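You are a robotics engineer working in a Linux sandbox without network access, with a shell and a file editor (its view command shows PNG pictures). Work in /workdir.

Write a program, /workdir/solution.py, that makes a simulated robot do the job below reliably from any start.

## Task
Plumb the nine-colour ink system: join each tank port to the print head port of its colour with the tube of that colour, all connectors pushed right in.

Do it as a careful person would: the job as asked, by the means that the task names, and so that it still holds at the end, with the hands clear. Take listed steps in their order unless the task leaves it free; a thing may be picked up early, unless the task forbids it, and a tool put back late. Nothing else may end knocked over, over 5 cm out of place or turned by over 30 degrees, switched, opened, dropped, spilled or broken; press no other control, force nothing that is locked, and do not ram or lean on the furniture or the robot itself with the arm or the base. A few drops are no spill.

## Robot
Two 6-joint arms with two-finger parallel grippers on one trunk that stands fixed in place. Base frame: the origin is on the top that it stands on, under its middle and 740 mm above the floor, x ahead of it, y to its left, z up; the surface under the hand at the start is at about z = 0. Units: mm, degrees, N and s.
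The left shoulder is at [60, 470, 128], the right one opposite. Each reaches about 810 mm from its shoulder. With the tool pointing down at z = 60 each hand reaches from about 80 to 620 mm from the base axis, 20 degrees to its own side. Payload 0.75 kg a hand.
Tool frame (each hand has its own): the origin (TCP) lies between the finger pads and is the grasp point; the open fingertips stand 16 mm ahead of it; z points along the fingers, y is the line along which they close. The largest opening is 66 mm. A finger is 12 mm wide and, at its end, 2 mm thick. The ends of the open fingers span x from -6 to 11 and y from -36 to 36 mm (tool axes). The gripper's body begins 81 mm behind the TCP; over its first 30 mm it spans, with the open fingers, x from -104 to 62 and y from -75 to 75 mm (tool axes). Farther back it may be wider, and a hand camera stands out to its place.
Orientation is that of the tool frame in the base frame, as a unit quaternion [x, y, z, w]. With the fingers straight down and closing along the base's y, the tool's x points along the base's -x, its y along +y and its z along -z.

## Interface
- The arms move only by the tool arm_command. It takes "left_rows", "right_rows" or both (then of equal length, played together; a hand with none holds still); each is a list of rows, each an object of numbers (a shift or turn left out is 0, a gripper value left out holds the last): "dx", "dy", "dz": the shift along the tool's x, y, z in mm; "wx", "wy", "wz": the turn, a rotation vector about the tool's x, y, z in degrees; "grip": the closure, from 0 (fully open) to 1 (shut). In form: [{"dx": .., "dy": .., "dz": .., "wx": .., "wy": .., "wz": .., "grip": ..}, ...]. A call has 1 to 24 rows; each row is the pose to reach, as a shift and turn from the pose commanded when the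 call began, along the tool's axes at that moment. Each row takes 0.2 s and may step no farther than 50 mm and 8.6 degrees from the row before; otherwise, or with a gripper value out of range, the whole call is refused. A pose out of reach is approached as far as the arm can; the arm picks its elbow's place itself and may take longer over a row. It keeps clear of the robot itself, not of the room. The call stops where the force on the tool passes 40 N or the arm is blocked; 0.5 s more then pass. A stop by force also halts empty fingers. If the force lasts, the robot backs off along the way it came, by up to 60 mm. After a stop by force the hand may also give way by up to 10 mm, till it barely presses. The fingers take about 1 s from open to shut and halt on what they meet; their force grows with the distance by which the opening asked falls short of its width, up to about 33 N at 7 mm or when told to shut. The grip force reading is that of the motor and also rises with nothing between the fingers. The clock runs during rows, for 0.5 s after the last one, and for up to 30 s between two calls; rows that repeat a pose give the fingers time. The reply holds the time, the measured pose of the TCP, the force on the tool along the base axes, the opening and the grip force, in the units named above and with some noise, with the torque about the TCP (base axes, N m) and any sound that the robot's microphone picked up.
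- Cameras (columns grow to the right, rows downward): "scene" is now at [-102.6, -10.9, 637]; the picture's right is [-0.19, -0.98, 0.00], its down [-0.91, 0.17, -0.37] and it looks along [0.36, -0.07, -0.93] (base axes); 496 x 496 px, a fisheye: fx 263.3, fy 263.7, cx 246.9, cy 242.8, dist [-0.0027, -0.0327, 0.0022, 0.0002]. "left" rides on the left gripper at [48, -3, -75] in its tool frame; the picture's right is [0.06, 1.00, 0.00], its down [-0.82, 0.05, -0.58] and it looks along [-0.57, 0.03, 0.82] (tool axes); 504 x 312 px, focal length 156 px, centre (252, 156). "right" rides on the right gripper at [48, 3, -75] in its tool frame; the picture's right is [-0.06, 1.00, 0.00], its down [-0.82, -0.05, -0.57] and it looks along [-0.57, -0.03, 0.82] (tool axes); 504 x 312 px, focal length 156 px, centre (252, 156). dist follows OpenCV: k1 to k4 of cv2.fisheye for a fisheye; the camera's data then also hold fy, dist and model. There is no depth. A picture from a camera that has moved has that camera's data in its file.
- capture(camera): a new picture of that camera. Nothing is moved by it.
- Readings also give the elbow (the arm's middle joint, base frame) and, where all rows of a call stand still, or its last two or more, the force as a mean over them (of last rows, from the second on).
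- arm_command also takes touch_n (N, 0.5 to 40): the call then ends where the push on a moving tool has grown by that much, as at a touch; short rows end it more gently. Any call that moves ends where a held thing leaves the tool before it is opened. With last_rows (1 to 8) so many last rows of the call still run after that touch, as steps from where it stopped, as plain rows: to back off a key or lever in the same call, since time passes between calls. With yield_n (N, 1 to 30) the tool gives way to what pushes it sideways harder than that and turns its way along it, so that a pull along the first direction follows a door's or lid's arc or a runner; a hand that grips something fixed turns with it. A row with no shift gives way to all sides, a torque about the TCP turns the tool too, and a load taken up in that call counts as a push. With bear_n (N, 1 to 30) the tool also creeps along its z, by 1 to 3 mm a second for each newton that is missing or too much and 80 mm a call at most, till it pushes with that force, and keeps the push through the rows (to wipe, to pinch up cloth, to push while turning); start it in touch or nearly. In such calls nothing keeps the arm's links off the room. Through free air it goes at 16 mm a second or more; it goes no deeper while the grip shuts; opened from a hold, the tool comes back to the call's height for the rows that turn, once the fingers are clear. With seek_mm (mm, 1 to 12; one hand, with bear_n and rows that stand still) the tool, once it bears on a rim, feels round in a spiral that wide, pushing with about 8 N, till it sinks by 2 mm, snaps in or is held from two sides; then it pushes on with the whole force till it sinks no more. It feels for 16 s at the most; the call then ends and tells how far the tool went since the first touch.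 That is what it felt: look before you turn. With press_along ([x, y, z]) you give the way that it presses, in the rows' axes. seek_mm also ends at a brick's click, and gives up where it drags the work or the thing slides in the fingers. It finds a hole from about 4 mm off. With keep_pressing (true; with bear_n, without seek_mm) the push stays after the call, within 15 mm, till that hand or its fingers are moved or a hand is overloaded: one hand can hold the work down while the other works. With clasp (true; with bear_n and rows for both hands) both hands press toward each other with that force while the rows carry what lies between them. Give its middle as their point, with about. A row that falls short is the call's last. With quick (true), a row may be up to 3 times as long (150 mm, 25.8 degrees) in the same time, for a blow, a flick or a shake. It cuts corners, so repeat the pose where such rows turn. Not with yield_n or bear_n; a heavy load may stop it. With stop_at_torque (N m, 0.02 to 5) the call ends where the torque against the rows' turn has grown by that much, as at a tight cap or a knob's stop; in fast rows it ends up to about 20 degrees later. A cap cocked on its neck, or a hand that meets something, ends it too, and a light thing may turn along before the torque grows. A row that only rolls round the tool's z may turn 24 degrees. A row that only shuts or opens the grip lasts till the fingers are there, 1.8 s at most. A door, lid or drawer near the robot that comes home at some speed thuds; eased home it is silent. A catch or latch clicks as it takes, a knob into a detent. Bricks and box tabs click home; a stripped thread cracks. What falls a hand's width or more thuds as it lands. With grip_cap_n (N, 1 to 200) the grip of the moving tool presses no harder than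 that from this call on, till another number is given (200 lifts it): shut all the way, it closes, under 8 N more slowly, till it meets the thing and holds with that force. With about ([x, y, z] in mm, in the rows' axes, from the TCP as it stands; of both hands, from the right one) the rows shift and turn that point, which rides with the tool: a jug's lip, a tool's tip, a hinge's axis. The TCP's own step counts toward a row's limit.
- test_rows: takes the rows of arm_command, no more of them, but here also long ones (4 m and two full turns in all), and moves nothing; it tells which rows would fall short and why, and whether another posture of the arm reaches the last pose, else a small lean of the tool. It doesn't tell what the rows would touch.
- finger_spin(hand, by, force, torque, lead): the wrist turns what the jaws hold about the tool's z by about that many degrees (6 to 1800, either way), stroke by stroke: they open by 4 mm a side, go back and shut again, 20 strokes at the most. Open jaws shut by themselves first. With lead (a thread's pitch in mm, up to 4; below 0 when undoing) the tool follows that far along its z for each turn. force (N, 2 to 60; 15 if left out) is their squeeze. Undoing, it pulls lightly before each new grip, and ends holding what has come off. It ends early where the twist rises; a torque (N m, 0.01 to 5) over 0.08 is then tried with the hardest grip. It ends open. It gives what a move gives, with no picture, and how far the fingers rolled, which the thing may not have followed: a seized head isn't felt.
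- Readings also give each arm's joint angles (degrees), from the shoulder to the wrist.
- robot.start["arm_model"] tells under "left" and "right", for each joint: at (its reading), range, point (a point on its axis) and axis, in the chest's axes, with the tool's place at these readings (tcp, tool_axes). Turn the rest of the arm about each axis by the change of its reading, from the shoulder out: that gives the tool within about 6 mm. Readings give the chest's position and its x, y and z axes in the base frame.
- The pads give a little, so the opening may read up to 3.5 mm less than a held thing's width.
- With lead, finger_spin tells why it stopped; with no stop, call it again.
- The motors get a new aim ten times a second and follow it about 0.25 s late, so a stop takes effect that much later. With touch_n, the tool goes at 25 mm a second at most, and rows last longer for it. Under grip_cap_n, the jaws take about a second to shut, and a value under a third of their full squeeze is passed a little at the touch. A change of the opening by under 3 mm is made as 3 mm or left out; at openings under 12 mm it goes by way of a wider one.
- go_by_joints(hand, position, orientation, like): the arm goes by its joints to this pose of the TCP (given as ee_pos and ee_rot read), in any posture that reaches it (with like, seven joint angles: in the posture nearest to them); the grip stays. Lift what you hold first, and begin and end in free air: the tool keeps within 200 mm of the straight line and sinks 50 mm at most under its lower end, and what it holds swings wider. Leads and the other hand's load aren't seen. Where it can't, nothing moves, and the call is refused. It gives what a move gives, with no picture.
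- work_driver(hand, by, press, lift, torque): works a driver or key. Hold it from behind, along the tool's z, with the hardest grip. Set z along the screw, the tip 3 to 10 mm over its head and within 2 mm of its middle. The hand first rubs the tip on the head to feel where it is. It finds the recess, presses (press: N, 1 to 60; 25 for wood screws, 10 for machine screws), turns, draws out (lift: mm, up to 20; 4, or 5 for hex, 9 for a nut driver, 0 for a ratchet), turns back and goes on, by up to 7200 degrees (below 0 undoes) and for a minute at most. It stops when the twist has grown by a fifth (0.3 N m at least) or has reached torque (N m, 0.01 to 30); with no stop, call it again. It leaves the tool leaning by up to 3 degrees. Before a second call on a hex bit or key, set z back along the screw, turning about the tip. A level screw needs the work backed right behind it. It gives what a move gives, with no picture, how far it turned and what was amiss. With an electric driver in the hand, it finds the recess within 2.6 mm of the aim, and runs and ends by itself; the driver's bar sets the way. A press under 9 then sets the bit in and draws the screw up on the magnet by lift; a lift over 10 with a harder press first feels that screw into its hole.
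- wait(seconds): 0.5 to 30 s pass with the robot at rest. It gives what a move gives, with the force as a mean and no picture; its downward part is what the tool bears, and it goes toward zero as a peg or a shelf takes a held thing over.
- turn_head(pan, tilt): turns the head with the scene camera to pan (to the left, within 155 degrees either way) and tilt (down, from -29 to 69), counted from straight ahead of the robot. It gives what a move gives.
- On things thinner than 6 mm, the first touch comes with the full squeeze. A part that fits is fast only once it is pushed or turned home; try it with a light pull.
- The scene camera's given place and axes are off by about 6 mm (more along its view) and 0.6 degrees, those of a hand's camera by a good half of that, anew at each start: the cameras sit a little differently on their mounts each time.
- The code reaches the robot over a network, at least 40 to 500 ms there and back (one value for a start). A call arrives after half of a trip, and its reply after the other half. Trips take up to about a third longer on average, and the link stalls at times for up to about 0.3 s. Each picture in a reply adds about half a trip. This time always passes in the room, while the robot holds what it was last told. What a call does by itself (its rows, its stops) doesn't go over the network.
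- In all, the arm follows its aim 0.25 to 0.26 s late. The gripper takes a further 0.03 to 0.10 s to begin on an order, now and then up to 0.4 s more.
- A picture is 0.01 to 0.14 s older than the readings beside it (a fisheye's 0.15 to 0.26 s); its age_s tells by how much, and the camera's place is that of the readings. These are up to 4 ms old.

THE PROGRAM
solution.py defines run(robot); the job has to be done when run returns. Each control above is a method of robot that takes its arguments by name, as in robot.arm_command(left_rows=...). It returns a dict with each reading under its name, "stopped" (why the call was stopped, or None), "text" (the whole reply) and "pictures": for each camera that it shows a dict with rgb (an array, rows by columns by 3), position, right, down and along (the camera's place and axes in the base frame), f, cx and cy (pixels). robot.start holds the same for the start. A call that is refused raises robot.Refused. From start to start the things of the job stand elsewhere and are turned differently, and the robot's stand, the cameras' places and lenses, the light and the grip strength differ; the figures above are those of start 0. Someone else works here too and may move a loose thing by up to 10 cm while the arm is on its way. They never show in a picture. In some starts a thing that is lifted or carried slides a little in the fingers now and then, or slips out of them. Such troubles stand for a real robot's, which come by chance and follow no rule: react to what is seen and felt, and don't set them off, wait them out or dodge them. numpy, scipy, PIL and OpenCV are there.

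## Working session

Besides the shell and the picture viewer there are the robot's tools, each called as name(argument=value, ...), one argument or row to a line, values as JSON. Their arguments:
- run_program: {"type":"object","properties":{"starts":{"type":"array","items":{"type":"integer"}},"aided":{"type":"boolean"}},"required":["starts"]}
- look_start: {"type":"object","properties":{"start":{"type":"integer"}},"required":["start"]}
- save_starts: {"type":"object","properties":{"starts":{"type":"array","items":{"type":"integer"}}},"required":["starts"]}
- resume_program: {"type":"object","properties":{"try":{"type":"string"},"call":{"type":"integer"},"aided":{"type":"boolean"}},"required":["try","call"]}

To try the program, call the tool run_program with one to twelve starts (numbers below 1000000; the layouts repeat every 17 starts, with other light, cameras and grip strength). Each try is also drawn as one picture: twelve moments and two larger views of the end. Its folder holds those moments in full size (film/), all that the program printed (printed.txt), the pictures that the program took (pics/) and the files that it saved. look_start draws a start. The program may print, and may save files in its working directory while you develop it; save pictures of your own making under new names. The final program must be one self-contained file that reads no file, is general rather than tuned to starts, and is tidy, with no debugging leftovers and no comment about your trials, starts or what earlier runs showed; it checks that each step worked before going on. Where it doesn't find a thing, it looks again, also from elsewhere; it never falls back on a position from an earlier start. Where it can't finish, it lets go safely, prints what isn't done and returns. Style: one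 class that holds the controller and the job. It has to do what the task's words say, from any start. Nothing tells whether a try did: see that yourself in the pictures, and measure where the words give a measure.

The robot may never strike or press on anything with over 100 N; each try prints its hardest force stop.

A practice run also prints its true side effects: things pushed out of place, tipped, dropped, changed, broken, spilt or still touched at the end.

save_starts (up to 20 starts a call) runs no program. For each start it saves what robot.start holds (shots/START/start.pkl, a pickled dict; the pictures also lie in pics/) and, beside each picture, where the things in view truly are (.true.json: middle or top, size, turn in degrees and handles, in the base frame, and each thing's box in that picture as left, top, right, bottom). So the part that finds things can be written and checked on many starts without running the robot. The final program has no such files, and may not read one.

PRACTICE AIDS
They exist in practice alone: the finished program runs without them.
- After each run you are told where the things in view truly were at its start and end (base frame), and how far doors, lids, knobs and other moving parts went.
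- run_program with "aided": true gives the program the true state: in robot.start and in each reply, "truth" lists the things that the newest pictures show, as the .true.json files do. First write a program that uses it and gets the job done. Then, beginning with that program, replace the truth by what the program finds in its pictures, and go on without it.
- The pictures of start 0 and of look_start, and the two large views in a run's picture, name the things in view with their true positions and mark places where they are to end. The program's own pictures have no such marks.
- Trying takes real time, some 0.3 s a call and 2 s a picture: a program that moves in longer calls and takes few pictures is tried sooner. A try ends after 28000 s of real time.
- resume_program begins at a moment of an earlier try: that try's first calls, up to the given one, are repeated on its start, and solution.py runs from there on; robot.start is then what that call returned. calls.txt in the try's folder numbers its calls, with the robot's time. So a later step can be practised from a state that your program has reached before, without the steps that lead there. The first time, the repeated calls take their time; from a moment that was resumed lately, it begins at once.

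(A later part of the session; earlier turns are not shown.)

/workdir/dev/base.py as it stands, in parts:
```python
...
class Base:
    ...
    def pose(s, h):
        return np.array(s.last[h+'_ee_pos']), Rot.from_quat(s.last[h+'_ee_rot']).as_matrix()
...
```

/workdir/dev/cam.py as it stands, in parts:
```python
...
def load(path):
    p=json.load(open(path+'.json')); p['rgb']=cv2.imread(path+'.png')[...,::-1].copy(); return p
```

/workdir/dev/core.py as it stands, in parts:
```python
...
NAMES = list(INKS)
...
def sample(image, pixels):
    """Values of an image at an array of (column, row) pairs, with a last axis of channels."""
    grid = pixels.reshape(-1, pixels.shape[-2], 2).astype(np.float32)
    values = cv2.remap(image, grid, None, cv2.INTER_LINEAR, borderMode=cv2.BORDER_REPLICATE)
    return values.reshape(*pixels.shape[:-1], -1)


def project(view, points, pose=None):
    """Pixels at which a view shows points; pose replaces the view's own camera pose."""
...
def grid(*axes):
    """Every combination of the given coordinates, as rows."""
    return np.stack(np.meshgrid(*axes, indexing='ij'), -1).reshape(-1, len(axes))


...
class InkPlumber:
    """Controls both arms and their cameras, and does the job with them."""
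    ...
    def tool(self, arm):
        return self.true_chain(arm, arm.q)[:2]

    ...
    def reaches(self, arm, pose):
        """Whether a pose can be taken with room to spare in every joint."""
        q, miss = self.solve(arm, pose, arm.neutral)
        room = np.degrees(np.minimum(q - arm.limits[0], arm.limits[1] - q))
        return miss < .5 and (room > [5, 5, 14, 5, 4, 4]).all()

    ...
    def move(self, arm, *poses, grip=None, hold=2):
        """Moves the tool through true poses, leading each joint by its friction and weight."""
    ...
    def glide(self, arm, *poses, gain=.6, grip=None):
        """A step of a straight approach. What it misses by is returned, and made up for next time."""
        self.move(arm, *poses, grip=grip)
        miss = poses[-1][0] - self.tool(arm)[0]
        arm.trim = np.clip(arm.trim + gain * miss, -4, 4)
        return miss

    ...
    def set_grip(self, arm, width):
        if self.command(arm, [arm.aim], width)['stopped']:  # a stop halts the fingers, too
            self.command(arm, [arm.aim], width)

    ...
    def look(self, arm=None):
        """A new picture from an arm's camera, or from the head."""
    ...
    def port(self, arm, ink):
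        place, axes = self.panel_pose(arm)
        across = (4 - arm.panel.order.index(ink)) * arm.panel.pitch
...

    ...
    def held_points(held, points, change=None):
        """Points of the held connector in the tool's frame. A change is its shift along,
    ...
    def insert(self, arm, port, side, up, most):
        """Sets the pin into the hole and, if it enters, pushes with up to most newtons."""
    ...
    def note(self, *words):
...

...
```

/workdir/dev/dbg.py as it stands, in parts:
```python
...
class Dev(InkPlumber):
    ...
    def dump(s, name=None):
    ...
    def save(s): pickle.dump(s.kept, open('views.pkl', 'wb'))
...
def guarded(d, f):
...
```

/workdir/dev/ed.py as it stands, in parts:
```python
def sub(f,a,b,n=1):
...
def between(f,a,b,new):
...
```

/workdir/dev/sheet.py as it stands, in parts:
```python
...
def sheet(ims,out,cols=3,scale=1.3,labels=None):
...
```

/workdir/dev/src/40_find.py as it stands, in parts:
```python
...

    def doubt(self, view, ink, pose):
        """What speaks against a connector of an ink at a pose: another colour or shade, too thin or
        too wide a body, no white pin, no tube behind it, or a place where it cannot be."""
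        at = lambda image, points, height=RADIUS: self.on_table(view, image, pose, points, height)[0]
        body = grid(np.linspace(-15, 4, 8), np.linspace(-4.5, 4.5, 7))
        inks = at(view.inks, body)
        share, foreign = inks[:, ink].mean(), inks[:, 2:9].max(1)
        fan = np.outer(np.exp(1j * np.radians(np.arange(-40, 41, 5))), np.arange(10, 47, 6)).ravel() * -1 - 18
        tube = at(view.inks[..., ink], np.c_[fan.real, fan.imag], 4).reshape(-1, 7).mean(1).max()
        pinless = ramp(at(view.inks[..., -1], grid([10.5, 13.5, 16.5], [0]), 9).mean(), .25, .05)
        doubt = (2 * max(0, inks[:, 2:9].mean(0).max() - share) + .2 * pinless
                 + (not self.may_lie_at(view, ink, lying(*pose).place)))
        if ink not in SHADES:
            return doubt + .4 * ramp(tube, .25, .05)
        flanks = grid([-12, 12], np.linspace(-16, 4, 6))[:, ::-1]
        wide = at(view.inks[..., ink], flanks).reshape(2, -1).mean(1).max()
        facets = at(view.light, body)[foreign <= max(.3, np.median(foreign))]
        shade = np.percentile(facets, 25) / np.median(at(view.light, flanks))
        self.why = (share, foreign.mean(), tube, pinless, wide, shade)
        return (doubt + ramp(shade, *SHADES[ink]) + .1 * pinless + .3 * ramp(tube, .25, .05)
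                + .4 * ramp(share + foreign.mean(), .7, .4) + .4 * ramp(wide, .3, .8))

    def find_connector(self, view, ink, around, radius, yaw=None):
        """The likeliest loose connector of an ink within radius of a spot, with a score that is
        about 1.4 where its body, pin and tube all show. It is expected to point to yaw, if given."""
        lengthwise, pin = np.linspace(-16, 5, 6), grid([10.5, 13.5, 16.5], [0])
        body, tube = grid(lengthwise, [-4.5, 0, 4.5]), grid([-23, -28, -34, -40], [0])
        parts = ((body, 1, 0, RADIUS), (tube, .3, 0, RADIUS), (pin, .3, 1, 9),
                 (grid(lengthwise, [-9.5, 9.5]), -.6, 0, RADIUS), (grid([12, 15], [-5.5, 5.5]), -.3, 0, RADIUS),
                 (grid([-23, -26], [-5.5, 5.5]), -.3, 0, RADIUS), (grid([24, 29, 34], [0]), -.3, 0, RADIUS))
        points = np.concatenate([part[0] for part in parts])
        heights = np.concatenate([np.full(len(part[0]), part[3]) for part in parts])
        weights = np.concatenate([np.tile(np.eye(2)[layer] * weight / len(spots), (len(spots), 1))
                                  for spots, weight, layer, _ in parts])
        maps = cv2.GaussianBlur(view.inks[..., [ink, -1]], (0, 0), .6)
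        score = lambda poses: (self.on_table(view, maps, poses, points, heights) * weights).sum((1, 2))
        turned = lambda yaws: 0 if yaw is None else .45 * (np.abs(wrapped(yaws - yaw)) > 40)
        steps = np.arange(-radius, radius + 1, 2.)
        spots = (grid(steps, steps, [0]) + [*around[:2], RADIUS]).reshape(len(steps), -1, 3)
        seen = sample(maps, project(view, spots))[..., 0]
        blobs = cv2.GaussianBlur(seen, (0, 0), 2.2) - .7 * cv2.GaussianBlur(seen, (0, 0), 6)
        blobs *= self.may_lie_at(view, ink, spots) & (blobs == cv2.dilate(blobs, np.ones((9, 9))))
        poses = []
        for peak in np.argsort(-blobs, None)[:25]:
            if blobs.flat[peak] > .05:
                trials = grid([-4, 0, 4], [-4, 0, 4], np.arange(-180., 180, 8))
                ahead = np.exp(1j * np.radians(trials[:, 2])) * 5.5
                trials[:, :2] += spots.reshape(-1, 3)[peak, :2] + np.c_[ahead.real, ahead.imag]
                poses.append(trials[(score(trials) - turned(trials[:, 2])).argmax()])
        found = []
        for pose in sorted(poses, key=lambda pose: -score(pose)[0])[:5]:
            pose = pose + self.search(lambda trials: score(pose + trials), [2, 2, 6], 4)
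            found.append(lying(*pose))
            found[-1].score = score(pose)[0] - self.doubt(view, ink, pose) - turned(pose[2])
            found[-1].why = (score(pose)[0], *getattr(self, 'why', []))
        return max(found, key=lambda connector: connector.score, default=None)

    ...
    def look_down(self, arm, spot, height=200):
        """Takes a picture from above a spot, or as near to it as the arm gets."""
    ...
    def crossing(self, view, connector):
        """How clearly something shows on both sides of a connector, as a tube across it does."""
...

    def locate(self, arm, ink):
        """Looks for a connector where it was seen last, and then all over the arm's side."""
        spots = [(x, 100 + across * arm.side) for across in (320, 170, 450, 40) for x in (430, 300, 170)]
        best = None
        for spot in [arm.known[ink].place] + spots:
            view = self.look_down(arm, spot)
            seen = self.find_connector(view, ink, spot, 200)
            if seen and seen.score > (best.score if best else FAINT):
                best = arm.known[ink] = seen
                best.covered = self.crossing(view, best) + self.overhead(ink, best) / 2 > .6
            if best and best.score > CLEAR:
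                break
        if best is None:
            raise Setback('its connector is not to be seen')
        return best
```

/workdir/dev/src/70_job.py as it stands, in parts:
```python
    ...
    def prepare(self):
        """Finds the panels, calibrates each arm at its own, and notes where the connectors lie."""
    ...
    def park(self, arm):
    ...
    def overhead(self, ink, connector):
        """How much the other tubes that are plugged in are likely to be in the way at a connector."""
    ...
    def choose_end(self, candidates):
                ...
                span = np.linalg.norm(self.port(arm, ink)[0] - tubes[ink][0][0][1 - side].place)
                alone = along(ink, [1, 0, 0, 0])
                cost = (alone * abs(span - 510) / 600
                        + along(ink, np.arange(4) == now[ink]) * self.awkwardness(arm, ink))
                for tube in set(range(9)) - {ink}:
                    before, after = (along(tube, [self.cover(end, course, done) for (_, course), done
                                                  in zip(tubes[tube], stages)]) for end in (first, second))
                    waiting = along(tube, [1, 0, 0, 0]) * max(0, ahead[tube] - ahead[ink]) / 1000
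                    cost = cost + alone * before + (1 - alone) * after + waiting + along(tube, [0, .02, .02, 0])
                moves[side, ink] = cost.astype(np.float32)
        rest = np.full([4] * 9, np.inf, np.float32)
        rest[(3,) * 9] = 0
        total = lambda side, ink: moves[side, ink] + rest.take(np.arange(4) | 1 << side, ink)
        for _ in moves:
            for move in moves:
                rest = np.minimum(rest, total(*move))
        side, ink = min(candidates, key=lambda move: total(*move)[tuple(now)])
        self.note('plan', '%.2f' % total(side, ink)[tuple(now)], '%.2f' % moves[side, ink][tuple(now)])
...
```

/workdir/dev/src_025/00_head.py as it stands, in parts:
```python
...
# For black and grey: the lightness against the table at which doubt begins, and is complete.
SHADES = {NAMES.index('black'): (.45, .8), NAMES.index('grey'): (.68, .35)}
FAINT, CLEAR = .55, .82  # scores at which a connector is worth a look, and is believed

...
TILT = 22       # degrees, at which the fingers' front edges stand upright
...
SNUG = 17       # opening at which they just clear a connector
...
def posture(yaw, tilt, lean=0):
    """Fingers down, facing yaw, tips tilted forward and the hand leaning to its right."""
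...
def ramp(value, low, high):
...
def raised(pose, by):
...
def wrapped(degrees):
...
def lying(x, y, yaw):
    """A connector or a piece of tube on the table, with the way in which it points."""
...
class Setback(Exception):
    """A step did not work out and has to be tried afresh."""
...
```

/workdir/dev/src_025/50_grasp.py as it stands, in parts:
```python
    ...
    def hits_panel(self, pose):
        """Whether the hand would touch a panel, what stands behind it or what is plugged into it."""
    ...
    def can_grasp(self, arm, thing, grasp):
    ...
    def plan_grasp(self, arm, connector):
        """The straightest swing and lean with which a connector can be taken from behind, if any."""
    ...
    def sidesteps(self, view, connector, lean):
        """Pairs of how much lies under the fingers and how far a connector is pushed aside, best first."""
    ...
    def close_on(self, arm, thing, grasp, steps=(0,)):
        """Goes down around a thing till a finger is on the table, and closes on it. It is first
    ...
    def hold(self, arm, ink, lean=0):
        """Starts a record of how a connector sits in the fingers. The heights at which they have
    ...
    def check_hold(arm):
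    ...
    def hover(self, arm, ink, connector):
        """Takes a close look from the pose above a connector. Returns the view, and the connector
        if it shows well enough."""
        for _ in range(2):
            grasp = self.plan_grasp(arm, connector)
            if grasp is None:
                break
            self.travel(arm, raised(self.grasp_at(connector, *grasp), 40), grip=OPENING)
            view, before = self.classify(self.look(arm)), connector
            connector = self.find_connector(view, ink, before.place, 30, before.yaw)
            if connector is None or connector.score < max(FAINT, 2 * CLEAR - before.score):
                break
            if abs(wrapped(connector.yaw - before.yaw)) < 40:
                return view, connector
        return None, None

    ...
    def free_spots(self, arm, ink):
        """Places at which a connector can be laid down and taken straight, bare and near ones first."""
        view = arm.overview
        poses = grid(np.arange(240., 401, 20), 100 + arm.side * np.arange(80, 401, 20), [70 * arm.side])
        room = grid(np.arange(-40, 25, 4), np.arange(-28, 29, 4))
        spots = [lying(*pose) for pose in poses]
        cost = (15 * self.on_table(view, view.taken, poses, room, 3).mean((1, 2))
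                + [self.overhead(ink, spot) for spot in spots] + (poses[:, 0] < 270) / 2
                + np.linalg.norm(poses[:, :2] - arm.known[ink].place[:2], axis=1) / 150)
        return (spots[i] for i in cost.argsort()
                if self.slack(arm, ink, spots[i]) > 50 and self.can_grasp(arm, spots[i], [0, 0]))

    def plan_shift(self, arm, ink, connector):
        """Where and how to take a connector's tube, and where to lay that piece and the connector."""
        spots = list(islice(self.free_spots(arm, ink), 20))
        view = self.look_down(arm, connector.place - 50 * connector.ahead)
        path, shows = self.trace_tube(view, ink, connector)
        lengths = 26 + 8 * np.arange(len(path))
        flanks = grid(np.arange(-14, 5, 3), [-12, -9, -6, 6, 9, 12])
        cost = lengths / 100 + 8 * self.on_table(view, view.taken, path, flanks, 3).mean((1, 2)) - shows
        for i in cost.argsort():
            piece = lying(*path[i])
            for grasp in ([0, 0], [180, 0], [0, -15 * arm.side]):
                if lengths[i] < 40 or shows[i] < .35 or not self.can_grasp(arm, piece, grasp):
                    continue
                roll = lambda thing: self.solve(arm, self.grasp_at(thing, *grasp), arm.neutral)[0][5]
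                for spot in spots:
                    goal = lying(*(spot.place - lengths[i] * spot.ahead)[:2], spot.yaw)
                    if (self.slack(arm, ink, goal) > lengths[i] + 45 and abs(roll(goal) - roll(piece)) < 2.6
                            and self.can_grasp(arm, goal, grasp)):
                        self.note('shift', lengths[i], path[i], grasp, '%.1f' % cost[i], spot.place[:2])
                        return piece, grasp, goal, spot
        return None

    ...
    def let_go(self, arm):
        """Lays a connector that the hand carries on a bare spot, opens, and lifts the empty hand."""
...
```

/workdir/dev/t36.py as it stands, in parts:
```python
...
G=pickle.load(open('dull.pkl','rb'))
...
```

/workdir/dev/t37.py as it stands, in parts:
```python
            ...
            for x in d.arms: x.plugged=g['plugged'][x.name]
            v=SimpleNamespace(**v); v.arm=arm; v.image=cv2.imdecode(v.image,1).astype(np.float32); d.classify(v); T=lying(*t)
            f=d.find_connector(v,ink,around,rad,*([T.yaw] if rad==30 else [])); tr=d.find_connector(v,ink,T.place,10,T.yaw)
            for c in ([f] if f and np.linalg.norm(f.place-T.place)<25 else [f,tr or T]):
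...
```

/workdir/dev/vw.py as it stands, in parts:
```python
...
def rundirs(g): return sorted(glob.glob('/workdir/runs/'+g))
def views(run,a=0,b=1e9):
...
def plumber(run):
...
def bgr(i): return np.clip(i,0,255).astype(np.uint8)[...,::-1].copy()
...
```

```bash
cd /workdir/dev && python3 - <<'E' > /tmp/low.txt
import pickle,numpy as np
from t36 import G
R=pickle.load(open('eval.pkl','rb'))
X=R[(R[:,2]==1)&(R[:,3]==1)&(R[:,4]>0)]
X=X[np.where(X[:,5]>0,X[:,6],0)<.8]
print(' '.join('%s%s:%d'%(G[int(r[0])]['run'][2],G[int(r[0])]['run'][9:].rjust(3,'_'),r[1]) for r in X))
E
cat /tmp/low.txt; python3 t37.py $(cat /tmp/low.txt | tr ' ' '\n' | awk 'NR%2==1' | head -18)
```

```text
3__7:256 3__7:262 3__7:595 3__7:603 3__9:1092 5_22:312 5_22:330 5_22:439 5_22:489 5_22:492 5_22:511 5_22:523 5_22:544 5_22:583 5_22:602 5_22:624 5_22:631 5_22:635 5_22:657 5_30:353 5_30:448 5_30:469 5_30:490 5_30:505 5_30:523 5_30:541 5_30:561 5_30:576 5_31:442 5_31:461 5_31:487 5_31:506 5_31:525 5_31:776 5_31:799 5_31:824 5_31:852 5_31:976 5_31:1006 5_31:1037 5_31:1080
3__7:256 best 0.53 [373.0, -68.0] -91 [1.02, 0.52, 0.37, 0.86, 0.0, 0.01, 0.52]
3__7:595 best 0.33 [374.0, -64.0] -82 [0.61, 0.45, 0.4, 0.2, 0.0, 0.01, 0.62]
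3__9:1092 best 1.49 [385.0, 265.0] 91 [1.49, 0.99, 0.04, 0.7, 0.0, 0.08, 1.94]
5_22:330 best -0.05 [289.0, -266.0] -88 [0.95, 0.67, 0.05, 0.64, 0.0, 0.05, 0.27]
5_22:489 best 0.77 [336.0, -305.0] -66 [1.07, 0.91, 0.01, 0.53, 1.0, 0.0, 0.75]
5_22:511 best 0.05 [344.0, -310.0] -148 [1.02, 0.94, 0.01, 0.31, 1.0, 0.0, 0.46]
5_22:544 best -0.23 [299.0, -263.0] -107 [0.47, 0.35, 0.01, 0.43, 1.0, 0.0, 1.12]
5_22:544 TRUE -0.40 [306.0, -288.0] -81 [0.82, 0.71, 0.01, 0.67, 1.0, 0.0, 0.38]
5_22:602 best 0.25 [269.0, -306.0] -71 [0.89, 0.74, 0.01, 0.53, 1.0, 0.0, 0.57]
5_22:631 best -0.42 [270.0, -303.0] -67 [0.86, 0.76, 0.01, 0.54, 1.0, 0.01, 0.35]
5_22:657 best 0.32 [269.0, -306.0] -72 [1.01, 0.84, 0.01, 0.52, 1.0, 0.0, 0.55]
5_30:448 best 0.60 [341.0, -318.0] -65 [1.38, 0.92, 0.0, 0.95, 0.0, 0.0, 0.42]
5_30:490 best 0.61 [338.0, -314.0] -65 [1.43, 0.95, 0.0, 0.99, 0.0, 0.0, 0.41]
5_30:523 best -0.46 [321.0, -290.0] -44 [0.47, 0.34, 0.0, 0.14, 1.0, 0.0, 0.66]
5_30:523 TRUE -0.81 [326.0, -316.0] -73 [0.73, 0.46, 0.0, 0.57, 0.78, 0.0, 0.36]
5_30:561 best 0.58 [388.0, -254.0] -33 [1.28, 0.92, 0.0, 0.71, 0.0, 0.0, 0.45]
5_31:442 best 0.27 [356.0, 417.0] 102 [0.99, 0.83, 0.0, 0.47, 1.0, 0.0, 0.54]
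5_31:487 best 0.19 [359.0, 416.0] 97 [0.98, 0.89, 0.01, 0.46, 1.0, 0.0, 0.52]
5_31:525 best 0.59 [362.0, 423.0] 94 [0.89, 0.73, 0.0, 0.41, 1.0, 0.0, 0.8]
5_31:799 best 0.35 [344.0, 512.0] 73 [1.01, 0.72, 0.01, 0.62, 0.0, 0.0, 0.46]
```

View /workdir/pics/a.png

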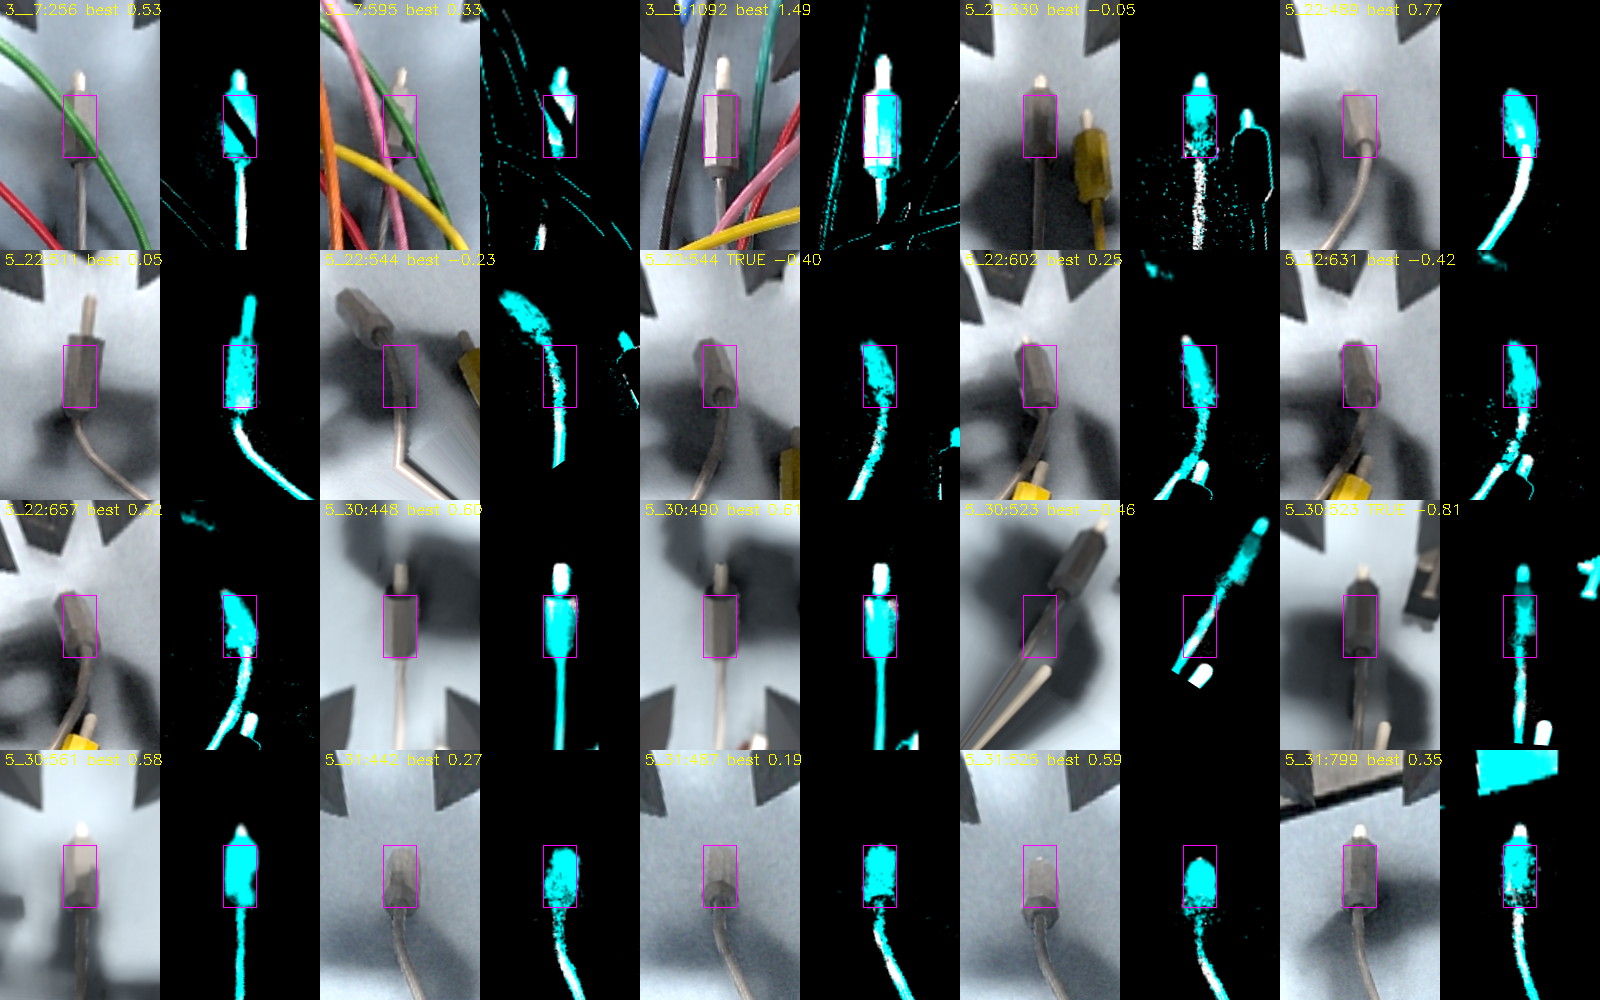

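```bash
cd /workdir/dev && cat > t42.py <<'E'
from vw import *
from t40 import D
np.set_printoptions(precision=2)
F={}
for i,v in enumerate(D):
    if v.port is None or (np.abs(v.held.change)>[7,2,2,7,5]).any(): continue
    im=v.image.astype(np.float32)
    body=np.median(sample(im,project(v,InkPlumber.held_points(v.held,np.r_[grid([-14.3],[-4,-3,3,4],[-2,0,2]),grid([-12,-9,-6,-3],[-2,0,2],[6])]),v.cam)[None])[0],0)
    world=(v.tool[0]+v.tool[1]@v.cam[0],v.tool[1]@v.cam[1])
    patch=np.median(sample(im,project(v,v.port[0]+grid([0],[-7,7],[0,3,6,9,12])@v.port[1].T,world)[None])[0],0)
    strip=np.median(sample(im,project(v,InkPlumber.held_points(v.held,grid([-24,-27,-30],[-9,-7,7,9],[0])),v.cam)[None])[0],0)
    F.setdefault(v.ink,[]).append((i,body,patch,strip,v.res))
for ink in range(9):
    X=F[ink]; r=np.array([np.log((b+6)/(p+6)) for i,b,p,s,res in X]); ok=np.array([x[4]=='snap' for x in X])
    m=r.mean(1); c=np.linalg.norm(r-m[:,None],axis=1)
    print(NAMES[ink].ljust(7),len(X),'level',np.percentile(m,[0,5,50,95,100]),'snap',np.percentile(m[ok],[0,100]),'chroma',np.percentile(c,[50,95,100]),'snap',c[ok].max().round(2), 'body',np.percentile([b.mean() for i,b,p,s,res in X],[0,50,100]))
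E
python3 t42.py
```

```text
black   61 level [-0.97 -0.91 -0.59 -0.15  0.62] snap [-0.96 -0.21] chroma [0.11 0.22 0.23] snap 0.23 body [ 3.12  7.1  45.7 ]
grey    94 level [-1.24 -0.73 -0.43 -0.08  0.45] snap [-1.24 -0.07] chroma [0.03 0.11 0.13] snap 0.06 body [13.02 38.28 83.76]
blue    85 level [-1.01 -0.64 -0.26  0.06  0.43] snap [-1.01  0.07] chroma [0.31 0.51 0.63] snap 0.54 body [13.58 29.56 53.43]
teal    70 level [-0.88 -0.62 -0.25 -0.01  0.53] snap [-0.86  0.02] chroma [0.18 0.58 0.74] snap 0.46 body [17.59 37.09 69.66]
red     78 level [-0.83 -0.61 -0.32 -0.02  0.37] snap [-0.83 -0.06] chroma [0.23 0.45 0.68] snap 0.5 body [11.66 29.76 49.65]
pink    50 level [-0.45 -0.42 -0.18 -0.    0.1 ] snap [-0.45  0.  ] chroma [0.06 0.09 0.11] snap 0.11 body [37.74 65.37 99.8 ]
yellow  94 level [-0.84 -0.51 -0.24  0.38  0.51] snap [-0.84 -0.12] chroma [0.54 0.81 0.92] snap 0.86 body [22.23 43.47 92.64]
orange  68 level [-0.68 -0.56 -0.29 -0.08 -0.02] snap [-0.68 -0.03] chroma [0.35 0.63 0.82] snap 0.67 body [17.   40.08 70.67]
green   60 level [-0.63 -0.61 -0.33 -0.04 -0.01] snap [-0.63 -0.04] chroma [0.2  0.31 0.48] snap 0.48 body [13.14 24.81 38.27]
```

```bash
cd /workdir/dev && cat > /tmp/p2.py <<'E'
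import sys; sys.path.insert(0,'/workdir/dev')
from ed import *
sub('00_head.py',"(.68, .35)}","(.8, .45)}")
sub('00_head.py',"FAINT, CLEAR = .55, .82  # scores at which a connector is worth a look, and is believed","FAINT, CLEAR = .5, .9  # scores at which a connector is worth a look, and is believed")
sub('40_find.py','''    def doubt(self, view, ink, pose):''','''    def doubt(self, view, ink, pose, shade_known):''')
sub('40_find.py','''        return (doubt + ramp(shade, *SHADES[ink]) + .1 * pinless + .3 * ramp(tube, .25, .05)
                + .4 * ramp(share + foreign.mean(), .7, .4) + .4 * ramp(wide, .3, .8))''','''        return (doubt + (not shade_known) * ramp(shade, *SHADES[ink]) + .1 * pinless + .3 * ramp(tube, .25, .05)
                + .4 * ramp(share + foreign.mean(), .7, .4) + .4 * ramp(wide, .3, .8))''')
sub('40_find.py','''radius, yaw=None):''','''radius, seen=None):''')
sub('40_find.py','''It is expected to point to yaw, if given."""''','''It is expected to lie as seen before, if it was."""''')
sub('40_find.py','''        turned = lambda yaws: 0 if yaw is None else .45 * (np.abs(wrapped(yaws - yaw)) > 40)
''','''        astray = lambda poses: 0 if seen is None else (
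            .45 * (np.abs(wrapped(poses[..., 2] - seen.yaw)) > 40)
            + .4 * ramp(np.abs((poses[..., :2] - seen.place[:2]) @ seen.aside[:2]), 7, 16))
''')
sub('40_find.py','''        seen = sample(maps, project(view, spots))[..., 0]
        blobs = cv2.GaussianBlur(seen, (0, 0), 2.2) - .7 * cv2.GaussianBlur(seen, (0, 0), 6)''','''        plan = sample(maps, project(view, spots))[..., 0]
        blobs = cv2.GaussianBlur(plan, (0, 0), 2.2) - .7 * cv2.GaussianBlur(plan, (0, 0), 6)''')
sub('40_find.py','turned(trials[:, 2])','astray(trials)')
sub('40_find.py','self.doubt(view, ink, pose) - turned(pose[2])','astray(pose) - self.doubt(view, ink, pose, seen and seen.score > CLEAR)')
between('40_find.py','        best = None\n',None,'''        last, best = arm.known[ink].place, None
        for spot in [last] + spots:
            view = self.look_down(arm, spot)
            seen = self.find_connector(view, ink, spot, 200)
            if seen and seen.score < CLEAR:
                seen.score -= .15 * ramp(np.linalg.norm(seen.place - last), 60, 250)
            if seen and seen.score > (best.score if best else FAINT):
                best = seen
                best.covered = self.crossing(view, best) + self.overhead(ink, best) / 2 > .6
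            if best and best.score > CLEAR:
                break
        if best is None:
            raise Setback('its connector is not to be seen')
        if best.score > arm.known[ink].score or best.score > CLEAR:
            arm.known[ink] = best
        return best
''')
sub('50_grasp.py','before.place, 30, before.yaw)','before.place, 30, before)')
sub('50_grasp.py','connector.score < max(FAINT, 2 * CLEAR - before.score)','connector.score < (FAINT if before.score > CLEAR else CLEAR)')
sub('50_grasp.py','np.arange(80, 401, 20)','np.arange(80, 361, 20)')
sub('50_grasp.py','''        for i in cost.argsort():
            piece = lying(*path[i])
            for grasp in ([0, 0], [180, 0], [0, -15 * arm.side]):
                if lengths[i] < 40 or shows[i] < .35 or not self.can_grasp(arm, piece, grasp):
''','''        sure = (lengths > 40) & (shows > .35) & (shows.cumsum() > (lengths - 70) / 20)
        for i in cost.argsort():
            piece = lying(*path[i])
            for grasp in ([0, 0], [180, 0], [0, -15 * arm.side]):
                if not (sure[i] and self.can_grasp(arm, piece, grasp)):
''')
sub('70_job.py','''                    cost = cost + alone * before + (1 - alone) * after + waiting + along(tube, [0, .02, .02, 0])
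''','''                    covered = (alone * before + (1 - alone) * after) * (2.5 if ink in SHADES else 1)
                    cost = cost + covered + waiting + along(tube, [0, .02, .02, 0])
''')
E
python3 /tmp/p2.py && python3 build.py && sed -i 's/\*(\[T.yaw\] if rad==30 else \[\])/*([T] if rad==30 else [])/; s/T.place,10,T.yaw)/T.place,10,T)/; s/v.arm=arm; v.image=cv2.imdecode(v.image,1).astype(np.float32); d.classify(v); T=lying(\*t)/&; T.score=b[0]/' t36.py t37.py && OMP_NUM_THREADS=1 python3 t36.py
cat > e12.py <<'E'
def job(d):
    d.prepare(); d.stage='c'; rng=np.random.default_rng(int(abs(d.left.panel.guess[0])*100))
    for a in d.arms:
        for ink in [0,1]+list(rng.permutation(np.arange(2,9))[:5])+[1,0]:
            d.ink=ink
            try:
                c=d.locate(a,ink)
                if d.plan_grasp(a,c)!=[0,0]: continue
                v,c=d.hover(a,ink,c)
                if c is None or d.plan_grasp(a,c)!=[0,0] or d.sidesteps(v,c,0)[0][1]!=0: continue
                d.close_on(a,c,[0,0]); d.check_hold(a); d.hold(a,ink)
                d.look(a); d.kept[-1].update(by='table',pitch=0,held=copy.deepcopy(a.held))
                p0,R0=d.tool(a); corner=np.array([9.2,0,16]); pts=np.array([corner,[-.8,0,16]])
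                for pitch in rng.permutation([-28,-20,-12,12,20,28])[:2]:
                    R=posture(c.yaw,TILT-pitch); p=p0+R0@corner-R@corner; p[2]+=(p0+R0@corner)[2]-(p+pts@R.T)[:,2].min()
                    if d.hits_panel((p,R)) or not d.reaches(a,(p,R)): continue
                    d.set_grip(a,SNUG+1); d.glide(a,raised((p,R),3)); d.glide(a,raised((p,R),.5)); d.set_grip(a,0)
                    d.look(a); d.kept[-1].update(by='table',pitch=pitch,held=copy.deepcopy(a.held),flat=(p0,R0)); d.note('pitch',pitch,a.width)
                d.move(a,raised(d.tool(a),30)); d.look(a); d.kept[-1].update(by='lifted',pitch=pitch,held=copy.deepcopy(a.held),flat=(p0,R0))
                d.move(a,raised(d.tool(a),-29))
            except Setback as e: d.note('SETBACK',e)
            a.held=None; d.let_go(a)
        d.park(a); d.save()
def run(robot): guarded(Dev(robot), job)
E
python3 build.py e12.py
```

```text
black down 105 true pct [0.69, 0.8, 0.98, 1.19, 1.31] false>.55 3 >.7 0 >.82 0 of 198 along [-0.8 -0.1  0.5]
   low  4_15:404=0.00 3__7:24=0.65 5_25:591=0.69 5_30:51=0.71 5_19:367=0.76 4_15:55=0.79 5_25:612=0.81 3_15:43=0.83
   false 5_33:49=0.62(309,-333,93) 5_25:28=0.62(97,609,-70) 5_20:49=0.55(303,-330,92)
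black hover 49 true pct [0.44, 1.01, 1.19, 1.35, 1.46] false>.55 1 >.7 1 >.82 1 of 49 along [-0.2  1.5  4. ]
   low  5_29:445=0.00 5_25:588=0.46
   false 5_29:445=1.20(367,-303,-71)
grey down 230 true pct [0.0, 0.0, 0.47, 1.03, 1.28] false>.55 44 >.7 6 >.82 4 of 378 along [-1.9 -0.3  1. ]
   low  3_15:124=0.00 3__9:663=0.00 3__7:599=0.00 3__7:593=0.00 3__9:41=0.00 5_22:604=0.00 5_22:1168=0.00 5_19:440=0.00 5_22:518=0.00 5_22:637=0.00 5_22:626=0.00 5_22:663=0.00
   false 5_19:1324=1.05(406,286,-111) 5_19:495=0.94(395,295,79) 3__7:593=0.82(382,-339,117) 5_19:501=0.82(394,296,79) 3__9:663=0.80(253,-43,53) 5_19:440=0.72(392,306,-106) 5_22:663=0.67(255,-265,105) 5_22:604=0.67(256,-264,101) 3__7:22=0.66(380,597,-121) 3__7:24=0.65(249,598,-123)
grey hover 119 true pct [0.0, 0.11, 0.54, 0.98, 1.38] false>.55 3 >.7 1 >.82 1 of 123 along [-0.8  1.5  5. ]
   low  3__9:1092=0.00 5_22:439=0.00 5_31:852=-0.00 5_31:824=0.00 5_31:525=0.00 5_31:1037=0.09 5_31:1080=0.11 3__7:603=0.16 5_30:523=0.17 3__7:595=0.24 5_31:976=0.44 5_22:544=0.52
   false 3__9:1092=1.49(384,264,91) 5_31:525=0.59(362,423,93) 5_22:439=0.57(316,-258,-134)
```

run_program(
  starts=[35,36,37,38,39,40],
)

```text
start 35: the program ran to its end; ended at 468 s after 332 calls; force stops 0; side effects: none; picture: runs/027_start35/film.png
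truly, at the start (base frame, mm): yellow ink tube middle [159.0, 156.0, 3.0]; yellow tube connector middle [203.0, 446.0, 6.0], turned -9.0 degrees; yellow tube connector middle [115.0, -134.0, 6.0], turned -9.0 degrees; blue ink tube middle [240.0, 132.0, 3.0]; blue tube connector middle [240.0, 425.0, 6.0], turned 0.0 degrees; blue tube connector middle [240.0, -161.0, 6.0], turned 0.0 degrees; orange ink tube middle [313.0, 2.0, 3.0]; orange tube connector middle [267.0, 291.0, 6.0], turned 5.0 degrees; orange tube connector middle [354.0, -287.0, 6.0], turned 9.0 degrees; black ink tube middle [297.0, 185.0, 3.0]; black tube connector middle [304.0, 478.0, 6.0], turned -2.0 degrees; black tube connector middle [287.0, -108.0, 6.0], turned -2.0 degrees; pink ink tube middle [343.0, 212.0, 3.0]; pink tube connector middle [353.0, 504.0, 6.0], turned -2.0 degrees; pink tube connector middle [333.0, -81.0, 7.0], turned -2.0 degrees; green ink tube middle [360.0, 132.0, 3.0]
truly, at the end (base frame, mm): yellow ink tube middle [159.0, 156.0, 3.0]; yellow tube connector middle [203.0, 446.0, 6.0], turned -9.0 degrees; yellow tube connector middle [115.0, -134.0, 6.0], turned -9.0 degrees; blue ink tube middle [240.0, 132.0, 3.0]; blue tube connector middle [240.0, 425.0, 6.0], turned 0.0 degrees; blue tube connector middle [240.0, -161.0, 6.0], turned 0.0 degrees; orange ink tube middle [310.0, 6.0, 3.0]; orange tube connector middle [259.0, 295.0, 6.0], turned 11.0 degrees; orange tube connector middle [355.0, -283.0, 6.0], turned 10.0 degrees; black ink tube middle [294.0, 191.0, 3.0]; black tube connector middle [292.0, 484.0, 6.0], turned 2.0 degrees; black tube connector middle [287.0, -102.0, 6.0], turned -2.0 degrees; pink ink tube middle [342.0, 211.0, 3.0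]; pink tube connector middle [349.0, 504.0, 6.0], turned -2.0 degrees; pink tube connector middle [333.0, -81.0, 6.0], turned -2.0 degrees; green ink tube middle [360.0, 132.0, 3.0]

start 36: the program ran to its end; ended at 405 s after 314 calls; force stops 0; side effects: none; picture: runs/027_start36/film.png
truly, at the start (base frame, mm): yellow ink tube middle [158.0, 102.0, 3.0]; yellow tube connector middle [207.0, 391.0, 6.0], turned -10.0 degrees; yellow tube connector middle [110.0, -187.0, 6.0], turned -9.0 degrees; blue ink tube middle [223.0, 199.0, 3.0]; blue tube connector middle [255.0, 478.0, 6.0], turned -18.0 degrees; blue tube connector middle [279.0, -82.0, 6.0], turned 12.0 degrees; orange ink tube middle [250.0, 75.0, 3.0]; orange tube connector middle [277.0, 365.0, 6.0], turned 3.0 degrees; orange tube connector middle [236.0, -215.0, 6.0], turned 1.0 degrees; black ink tube middle [267.0, 206.0, 4.0]; black tube connector middle [217.0, 493.0, 7.0], turned -1.0 degrees; black tube connector middle [298.0, -82.0, 6.0], turned -4.0 degrees; pink ink tube middle [350.0, 187.0, 3.0]; pink tube connector middle [360.0, 480.0, 6.0], turned -2.0 degrees; pink tube connector middle [340.0, -106.0, 6.0], turned -2.0 degrees; green ink tube middle [326.0, 106.0, 3.0]
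truly, at the end (base frame, mm): yellow ink tube middle [158.0, 102.0, 3.0]; yellow tube connector middle [207.0, 391.0, 6.0], turned -10.0 degrees; yellow tube connector middle [110.0, -187.0, 6.0], turned -9.0 degrees; blue ink tube middle [222.0, 197.0, 3.0]; blue tube connector middle [255.0, 478.0, 6.0], turned -19.0 degrees; blue tube connector middle [266.0, -87.0, 6.0], turned 7.0 degrees; orange ink tube middle [248.0, 74.0, 3.0]; orange tube connector middle [276.0, 364.0, 6.0], turned 1.0 degrees; orange tube connector middle [232.0, -217.0, 6.0], turned 5.0 degrees; black ink tube middle [264.0, 204.0, 4.0]; black tube connector middle [215.0, 492.0, 7.0], turned 1.0 degrees; black tube connector middle [290.0, -86.0, 6.0], turned -4.0 degrees; pink ink tube middle [350.0, 187.0, 3.0]; pink tube connector middle [360.0, 480.0, 6.0], turned -2.0 degrees; pink tube connector middle [340.0, -106.0, 6.0], turned -2.0 degrees; green ink tube middle [326.0, 106.0, 3.0]

start 37: the program ran to its end; ended at 530 s after 434 calls; force stops 0; side effects: none; picture: runs/027_start37/film.png
truly, at the start (base frame, mm): yellow ink tube middle [181.0, 188.0, 3.0]; yellow tube connector middle [197.0, 481.0, 6.0], turned -3.0 degrees; yellow tube connector middle [166.0, -104.0, 6.0], turned -3.0 degrees; blue ink tube middle [245.0, 197.0, 3.0]; blue tube connector middle [263.0, 490.0, 6.0], turned -4.0 degrees; blue tube connector middle [230.0, -95.0, 7.0], turned -4.0 degrees; orange ink tube middle [250.0, 92.0, 3.0]; orange tube connector middle [298.0, 379.0, 7.0], turned -27.0 degrees; orange tube connector middle [232.0, -200.0, 6.0], turned -3.0 degrees; black ink tube middle [284.0, 144.0, 3.0]; black tube connector middle [274.0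, 437.0, 6.0], turned 2.0 degrees; black tube connector middle [295.0, -149.0, 6.0], turned 2.0 degrees; pink ink tube middle [322.0, 151.0, 3.0]; pink tube connector middle [314.0, 444.0, 6.0], turned 1.0 degrees; pink tube connector middle [329.0, -142.0, 6.0], turned 1.0 degrees; green ink tube middle [360.0, 132.0, 3.0]
truly, at the end (base frame, mm): yellow ink tube middle [181.0, 188.0, 3.0]; yellow tube connector middle [166.0, -104.0, 6.0], turned -3.0 degrees; blue ink tube middle [241.0, 193.0, 3.0]; blue tube connector middle [247.0, 485.0, 6.0], turned -6.0 degrees; blue tube connector middle [230.0, -100.0, 6.0], turned -3.0 degrees; orange ink tube middle [252.0, 92.0, 3.0]; orange tube connector middle [295.0, 381.0, 7.0], turned -19.0 degrees; orange tube connector middle [232.0, -200.0, 6.0], turned -3.0 degrees; black ink tube middle [280.0, 144.0, 3.0]; black tube connector middle [257.0, 435.0, 6.0], turned 8.0 degrees; black tube connector middle [285.0, -149.0, 6.0], turned 2.0 degrees; pink ink tube middle [321.0, 149.0, 3.0]; pink tube connector middle [315.0, 442.0, 6.0], turned 1.0 degrees; pink tube connector middle [326.0, -144.0, 6.0], turned 2.0 degrees; green ink tube middle [357.0, 130.0, 3.0]; green tube connector middle [356.0, 423.0, 6.0], turned 0.0 degrees

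start 38: the program ran to its end; ended at 463 s after 371 calls; force stops 0; side effects: none; picture: runs/027_start38/film.png
truly, at the start (base frame, mm): yellow ink tube middle [236.0, 188.0, 3.0]; yellow tube connector middle [286.0, 476.0, 6.0], turned -9.0 degrees; yellow tube connector middle [172.0, -97.0, 6.0], turned -14.0 degrees; blue ink tube middle [236.0, 116.0, 3.0]; blue tube connector middle [207.0, 405.0, 6.0], turned 8.0 degrees; blue tube connector middle [231.0, -175.0, 6.0], turned 0.0 degrees; orange ink tube middle [268.0, 109.0, 4.0]; orange tube connector middle [268.0, 402.0, 10.0], turned 3.0 degrees; orange tube connector middle [270.0, -183.0, 7.0], turned 0.0 degrees; black ink tube middle [272.0, 180.0, 3.0]; black tube connector middle [240.0, 471.0, 6.0], turned 4.0 degrees; black tube connector middle [295.0, -111.0, 6.0], turned 1.0 degrees; pink ink tube middle [330.0, 108.0, 3.0]; pink tube connector middle [330.0, 401.0, 6.0], turned 0.0 degrees; pink tube connector middle [330.0, -185.0, 6.0], turned 0.0 degrees; green ink tube middle [355.0, 170.0, 3.0]
truly, at the end (base frame, mm): yellow ink tube middle [235.0, 190.0, 3.0]; yellow tube connector middle [283.0, 479.0, 6.0], turned -10.0 degrees; yellow tube connector middle [172.0, -96.0, 6.0], turned -15.0 degrees; blue ink tube middle [237.0, 115.0, 3.0]; blue tube connector middle [214.0, 407.0, 6.0], turned 8.0 degrees; blue tube connector middle [231.0, -177.0, 6.0], turned -3.0 degrees; orange ink tube middle [268.0, 109.0, 4.0]; orange tube connector middle [259.0, 401.0, 7.0], turned 0.0 degrees; orange tube connector middle [275.0, -184.0, 6.0], turned 0.0 degrees; black ink tube middle [273.0, 179.0, 3.0]; black tube connector middle [240.0,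 470.0, 6.0], turned 6.0 degrees; black tube connector middle [300.0, -112.0, 6.0], turned 2.0 degrees; pink ink tube middle [330.0, 105.0, 3.0]; pink tube connector middle [332.0, -188.0, 6.0], turned 1.0 degrees; green ink tube middle [355.0, 174.0, 3.0]; green tube connector middle [354.0, 467.0, 6.0], turned 0.0 degrees

start 39: the program ran to its end; ended at 551 s after 461 calls; force stops 0; side effects: none; picture: runs/027_start39/film.png
truly, at the start (base frame, mm): yellow ink tube middle [227.0, 45.0, 3.0]; yellow tube connector middle [174.0, 332.0, 6.0], turned 8.0 degrees; yellow tube connector middle [273.0, -245.0, 6.0], turned 10.0 degrees; blue ink tube middle [274.0, 197.0, 4.0]; blue tube connector middle [328.0, 484.0, 6.0], turned -9.0 degrees; blue tube connector middle [234.0, -93.0, 7.0], turned -11.0 degrees; orange ink tube middle [205.0, 170.0, 3.0]; orange tube connector middle [228.0, 461.0, 6.0], turned 0.0 degrees; orange tube connector middle [163.0, -119.0, 6.0], turned -7.0 degrees; black ink tube middle [287.0, 135.0, 3.0]; black tube connector middle [284.0, 428.0, 6.0], turned -4.0 degrees; black tube connector middle [293.0, -158.0, 6.0], turned 1.0 degrees; pink ink tube middle [330.0, 108.0, 3.0]; pink tube connector middle [330.0, 401.0, 6.0], turned 0.0 degrees; pink tube connector middle [330.0, -185.0, 6.0], turned 0.0 degrees; green ink tube middle [360.0, 132.0, 3.0]
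truly, at the end (base frame, mm): yellow ink tube middle [223.0, 48.0, 3.0]; yellow tube connector middle [172.0, 336.0, 6.0], turned 11.0 degrees; yellow tube connector middle [267.0, -242.0, 6.0], turned 9.0 degrees; blue ink tube middle [276.0, 192.0, 4.0]; blue tube connector middle [327.0, 481.0, 6.0], turned -10.0 degrees; blue tube connector middle [234.0, -97.0, 7.0], turned -10.0 degrees; orange ink tube middle [203.0, 171.0, 3.0]; orange tube connector middle [228.0, 462.0, 6.0], turned 1.0 degrees; orange tube connector middle [163.0, -119.0, 6.0], turned -6.0 degrees; black ink tube middle [283.0, 129.0, 3.0]; black tube connector middle [291.0, 421.0, 6.0], turned -4.0 degrees; black tube connector middle [275.0, -164.0, 6.0], turned -3.0 degrees; pink ink tube middle [328.0, 107.0, 3.0]; pink tube connector middle [330.0, 400.0, 6.0], turned 0.0 degrees; pink tube connector middle [325.0, -186.0, 6.0], turned 1.0 degrees; green ink tube middle [361.0, 125.0, 3.0]

start 40: the program ran to its end; ended at 532 s after 373 calls; force stops 0; side effects: none; picture: runs/027_start40/film.png
truly, at the start (base frame, mm): yellow ink tube middle [217.0, 28.0, 3.0]; yellow tube connector middle [173.0, 317.0, 6.0], turned 7.0 degrees; yellow tube connector middle [261.0, -262.0, 6.0], turned 9.0 degrees; blue ink tube middle [241.0, 132.0, 4.0]; blue tube connector middle [242.0, 425.0, 6.0], turned 0.0 degrees; blue tube connector middle [236.0, -161.0, 7.0], turned -8.0 degrees; orange ink tube middle [255.0, 185.0, 3.0]; orange tube connector middle [223.0, 475.0, 7.0], turned 4.0 degrees; orange tube connector middle [273.0, -107.0, 6.0], turned 5.0 degrees; black ink tube middle [226.0, 188.0, 4.0]; black tube connector middle [265.0,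 477.0, 6.0], turned -3.0 degrees; black tube connector middle [184.0, -102.0, 6.0], turned -4.0 degrees; pink ink tube middle [305.0, 89.0, 3.0]; pink tube connector middle [328.0, 381.0, 6.0], turned -5.0 degrees; pink tube connector middle [281.0, -203.0, 6.0], turned -5.0 degrees; green ink tube middle [360.0, 132.0, 3.0]
truly, at the end (base frame, mm): yellow ink tube middle [216.0, 27.0, 3.0]; yellow tube connector middle [168.0, 316.0, 6.0], turned 8.0 degrees; yellow tube connector middle [261.0, -262.0, 6.0], turned 8.0 degrees; blue ink tube middle [240.0, 132.0, 4.0]; blue tube connector middle [240.0, 425.0, 7.0], turned 2.0 degrees; blue tube connector middle [236.0, -161.0, 7.0], turned -7.0 degrees; orange ink tube middle [253.0, 188.0, 3.0]; orange tube connector middle [222.0, 479.0, 7.0], turned 7.0 degrees; orange tube connector middle [268.0, -104.0, 6.0], turned 4.0 degrees; black ink tube middle [225.0, 184.0, 4.0]; black tube connector middle [249.0, 475.0, 6.0], turned 0.0 degrees; black tube connector middle [182.0, -106.0, 6.0], turned -7.0 degrees; pink ink tube middle [303.0, 91.0, 3.0]; pink tube connector middle [278.0, -201.0, 6.0], turned -5.0 degrees; green ink tube middle [359.0, 131.0, 3.0]; green tube connector middle [353.0, 424.0, 6.0], turned 1.0 degrees
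```

```bash
cd /workdir/dev && grep -h '^> ' ../runs/027_*/notes.txt | grep -i "setback\|crash" | cut -c1-100; cat > t43.py <<'E'
from vw import *
D=[]
for run in rundirs('027_*'):
    d=plumber(run)
    for v in views(run):
        if v.by in('table','lifted'):
            v.run=run.split('/')[-1]; v.image=v.image.astype(np.uint8); v.truth=None; D.append(v)
pickle.dump(D,open('pitch.pkl','wb')); print(len(D))
S=[v for v in D if v.ink in(0,1)][:70:]
ims=[]
for v in S[:40]:
    im=v.image[100:210,217:287].astype(np.float32); im=255*(im/np.percentile(im,99.8)).clip(0,1)**.7
    ims.append(cv2.resize(bgr(im),None,fx=2,fy=2,interpolation=cv2.INTER_CUBIC)[::-1,::-1].copy())
sheet(ims,'/workdir/pics/a.png',10,1,['%s %+d'%(v.by,v.pitch) for v in S[:40]])
E
python3 t43.py
```

```text
276
```

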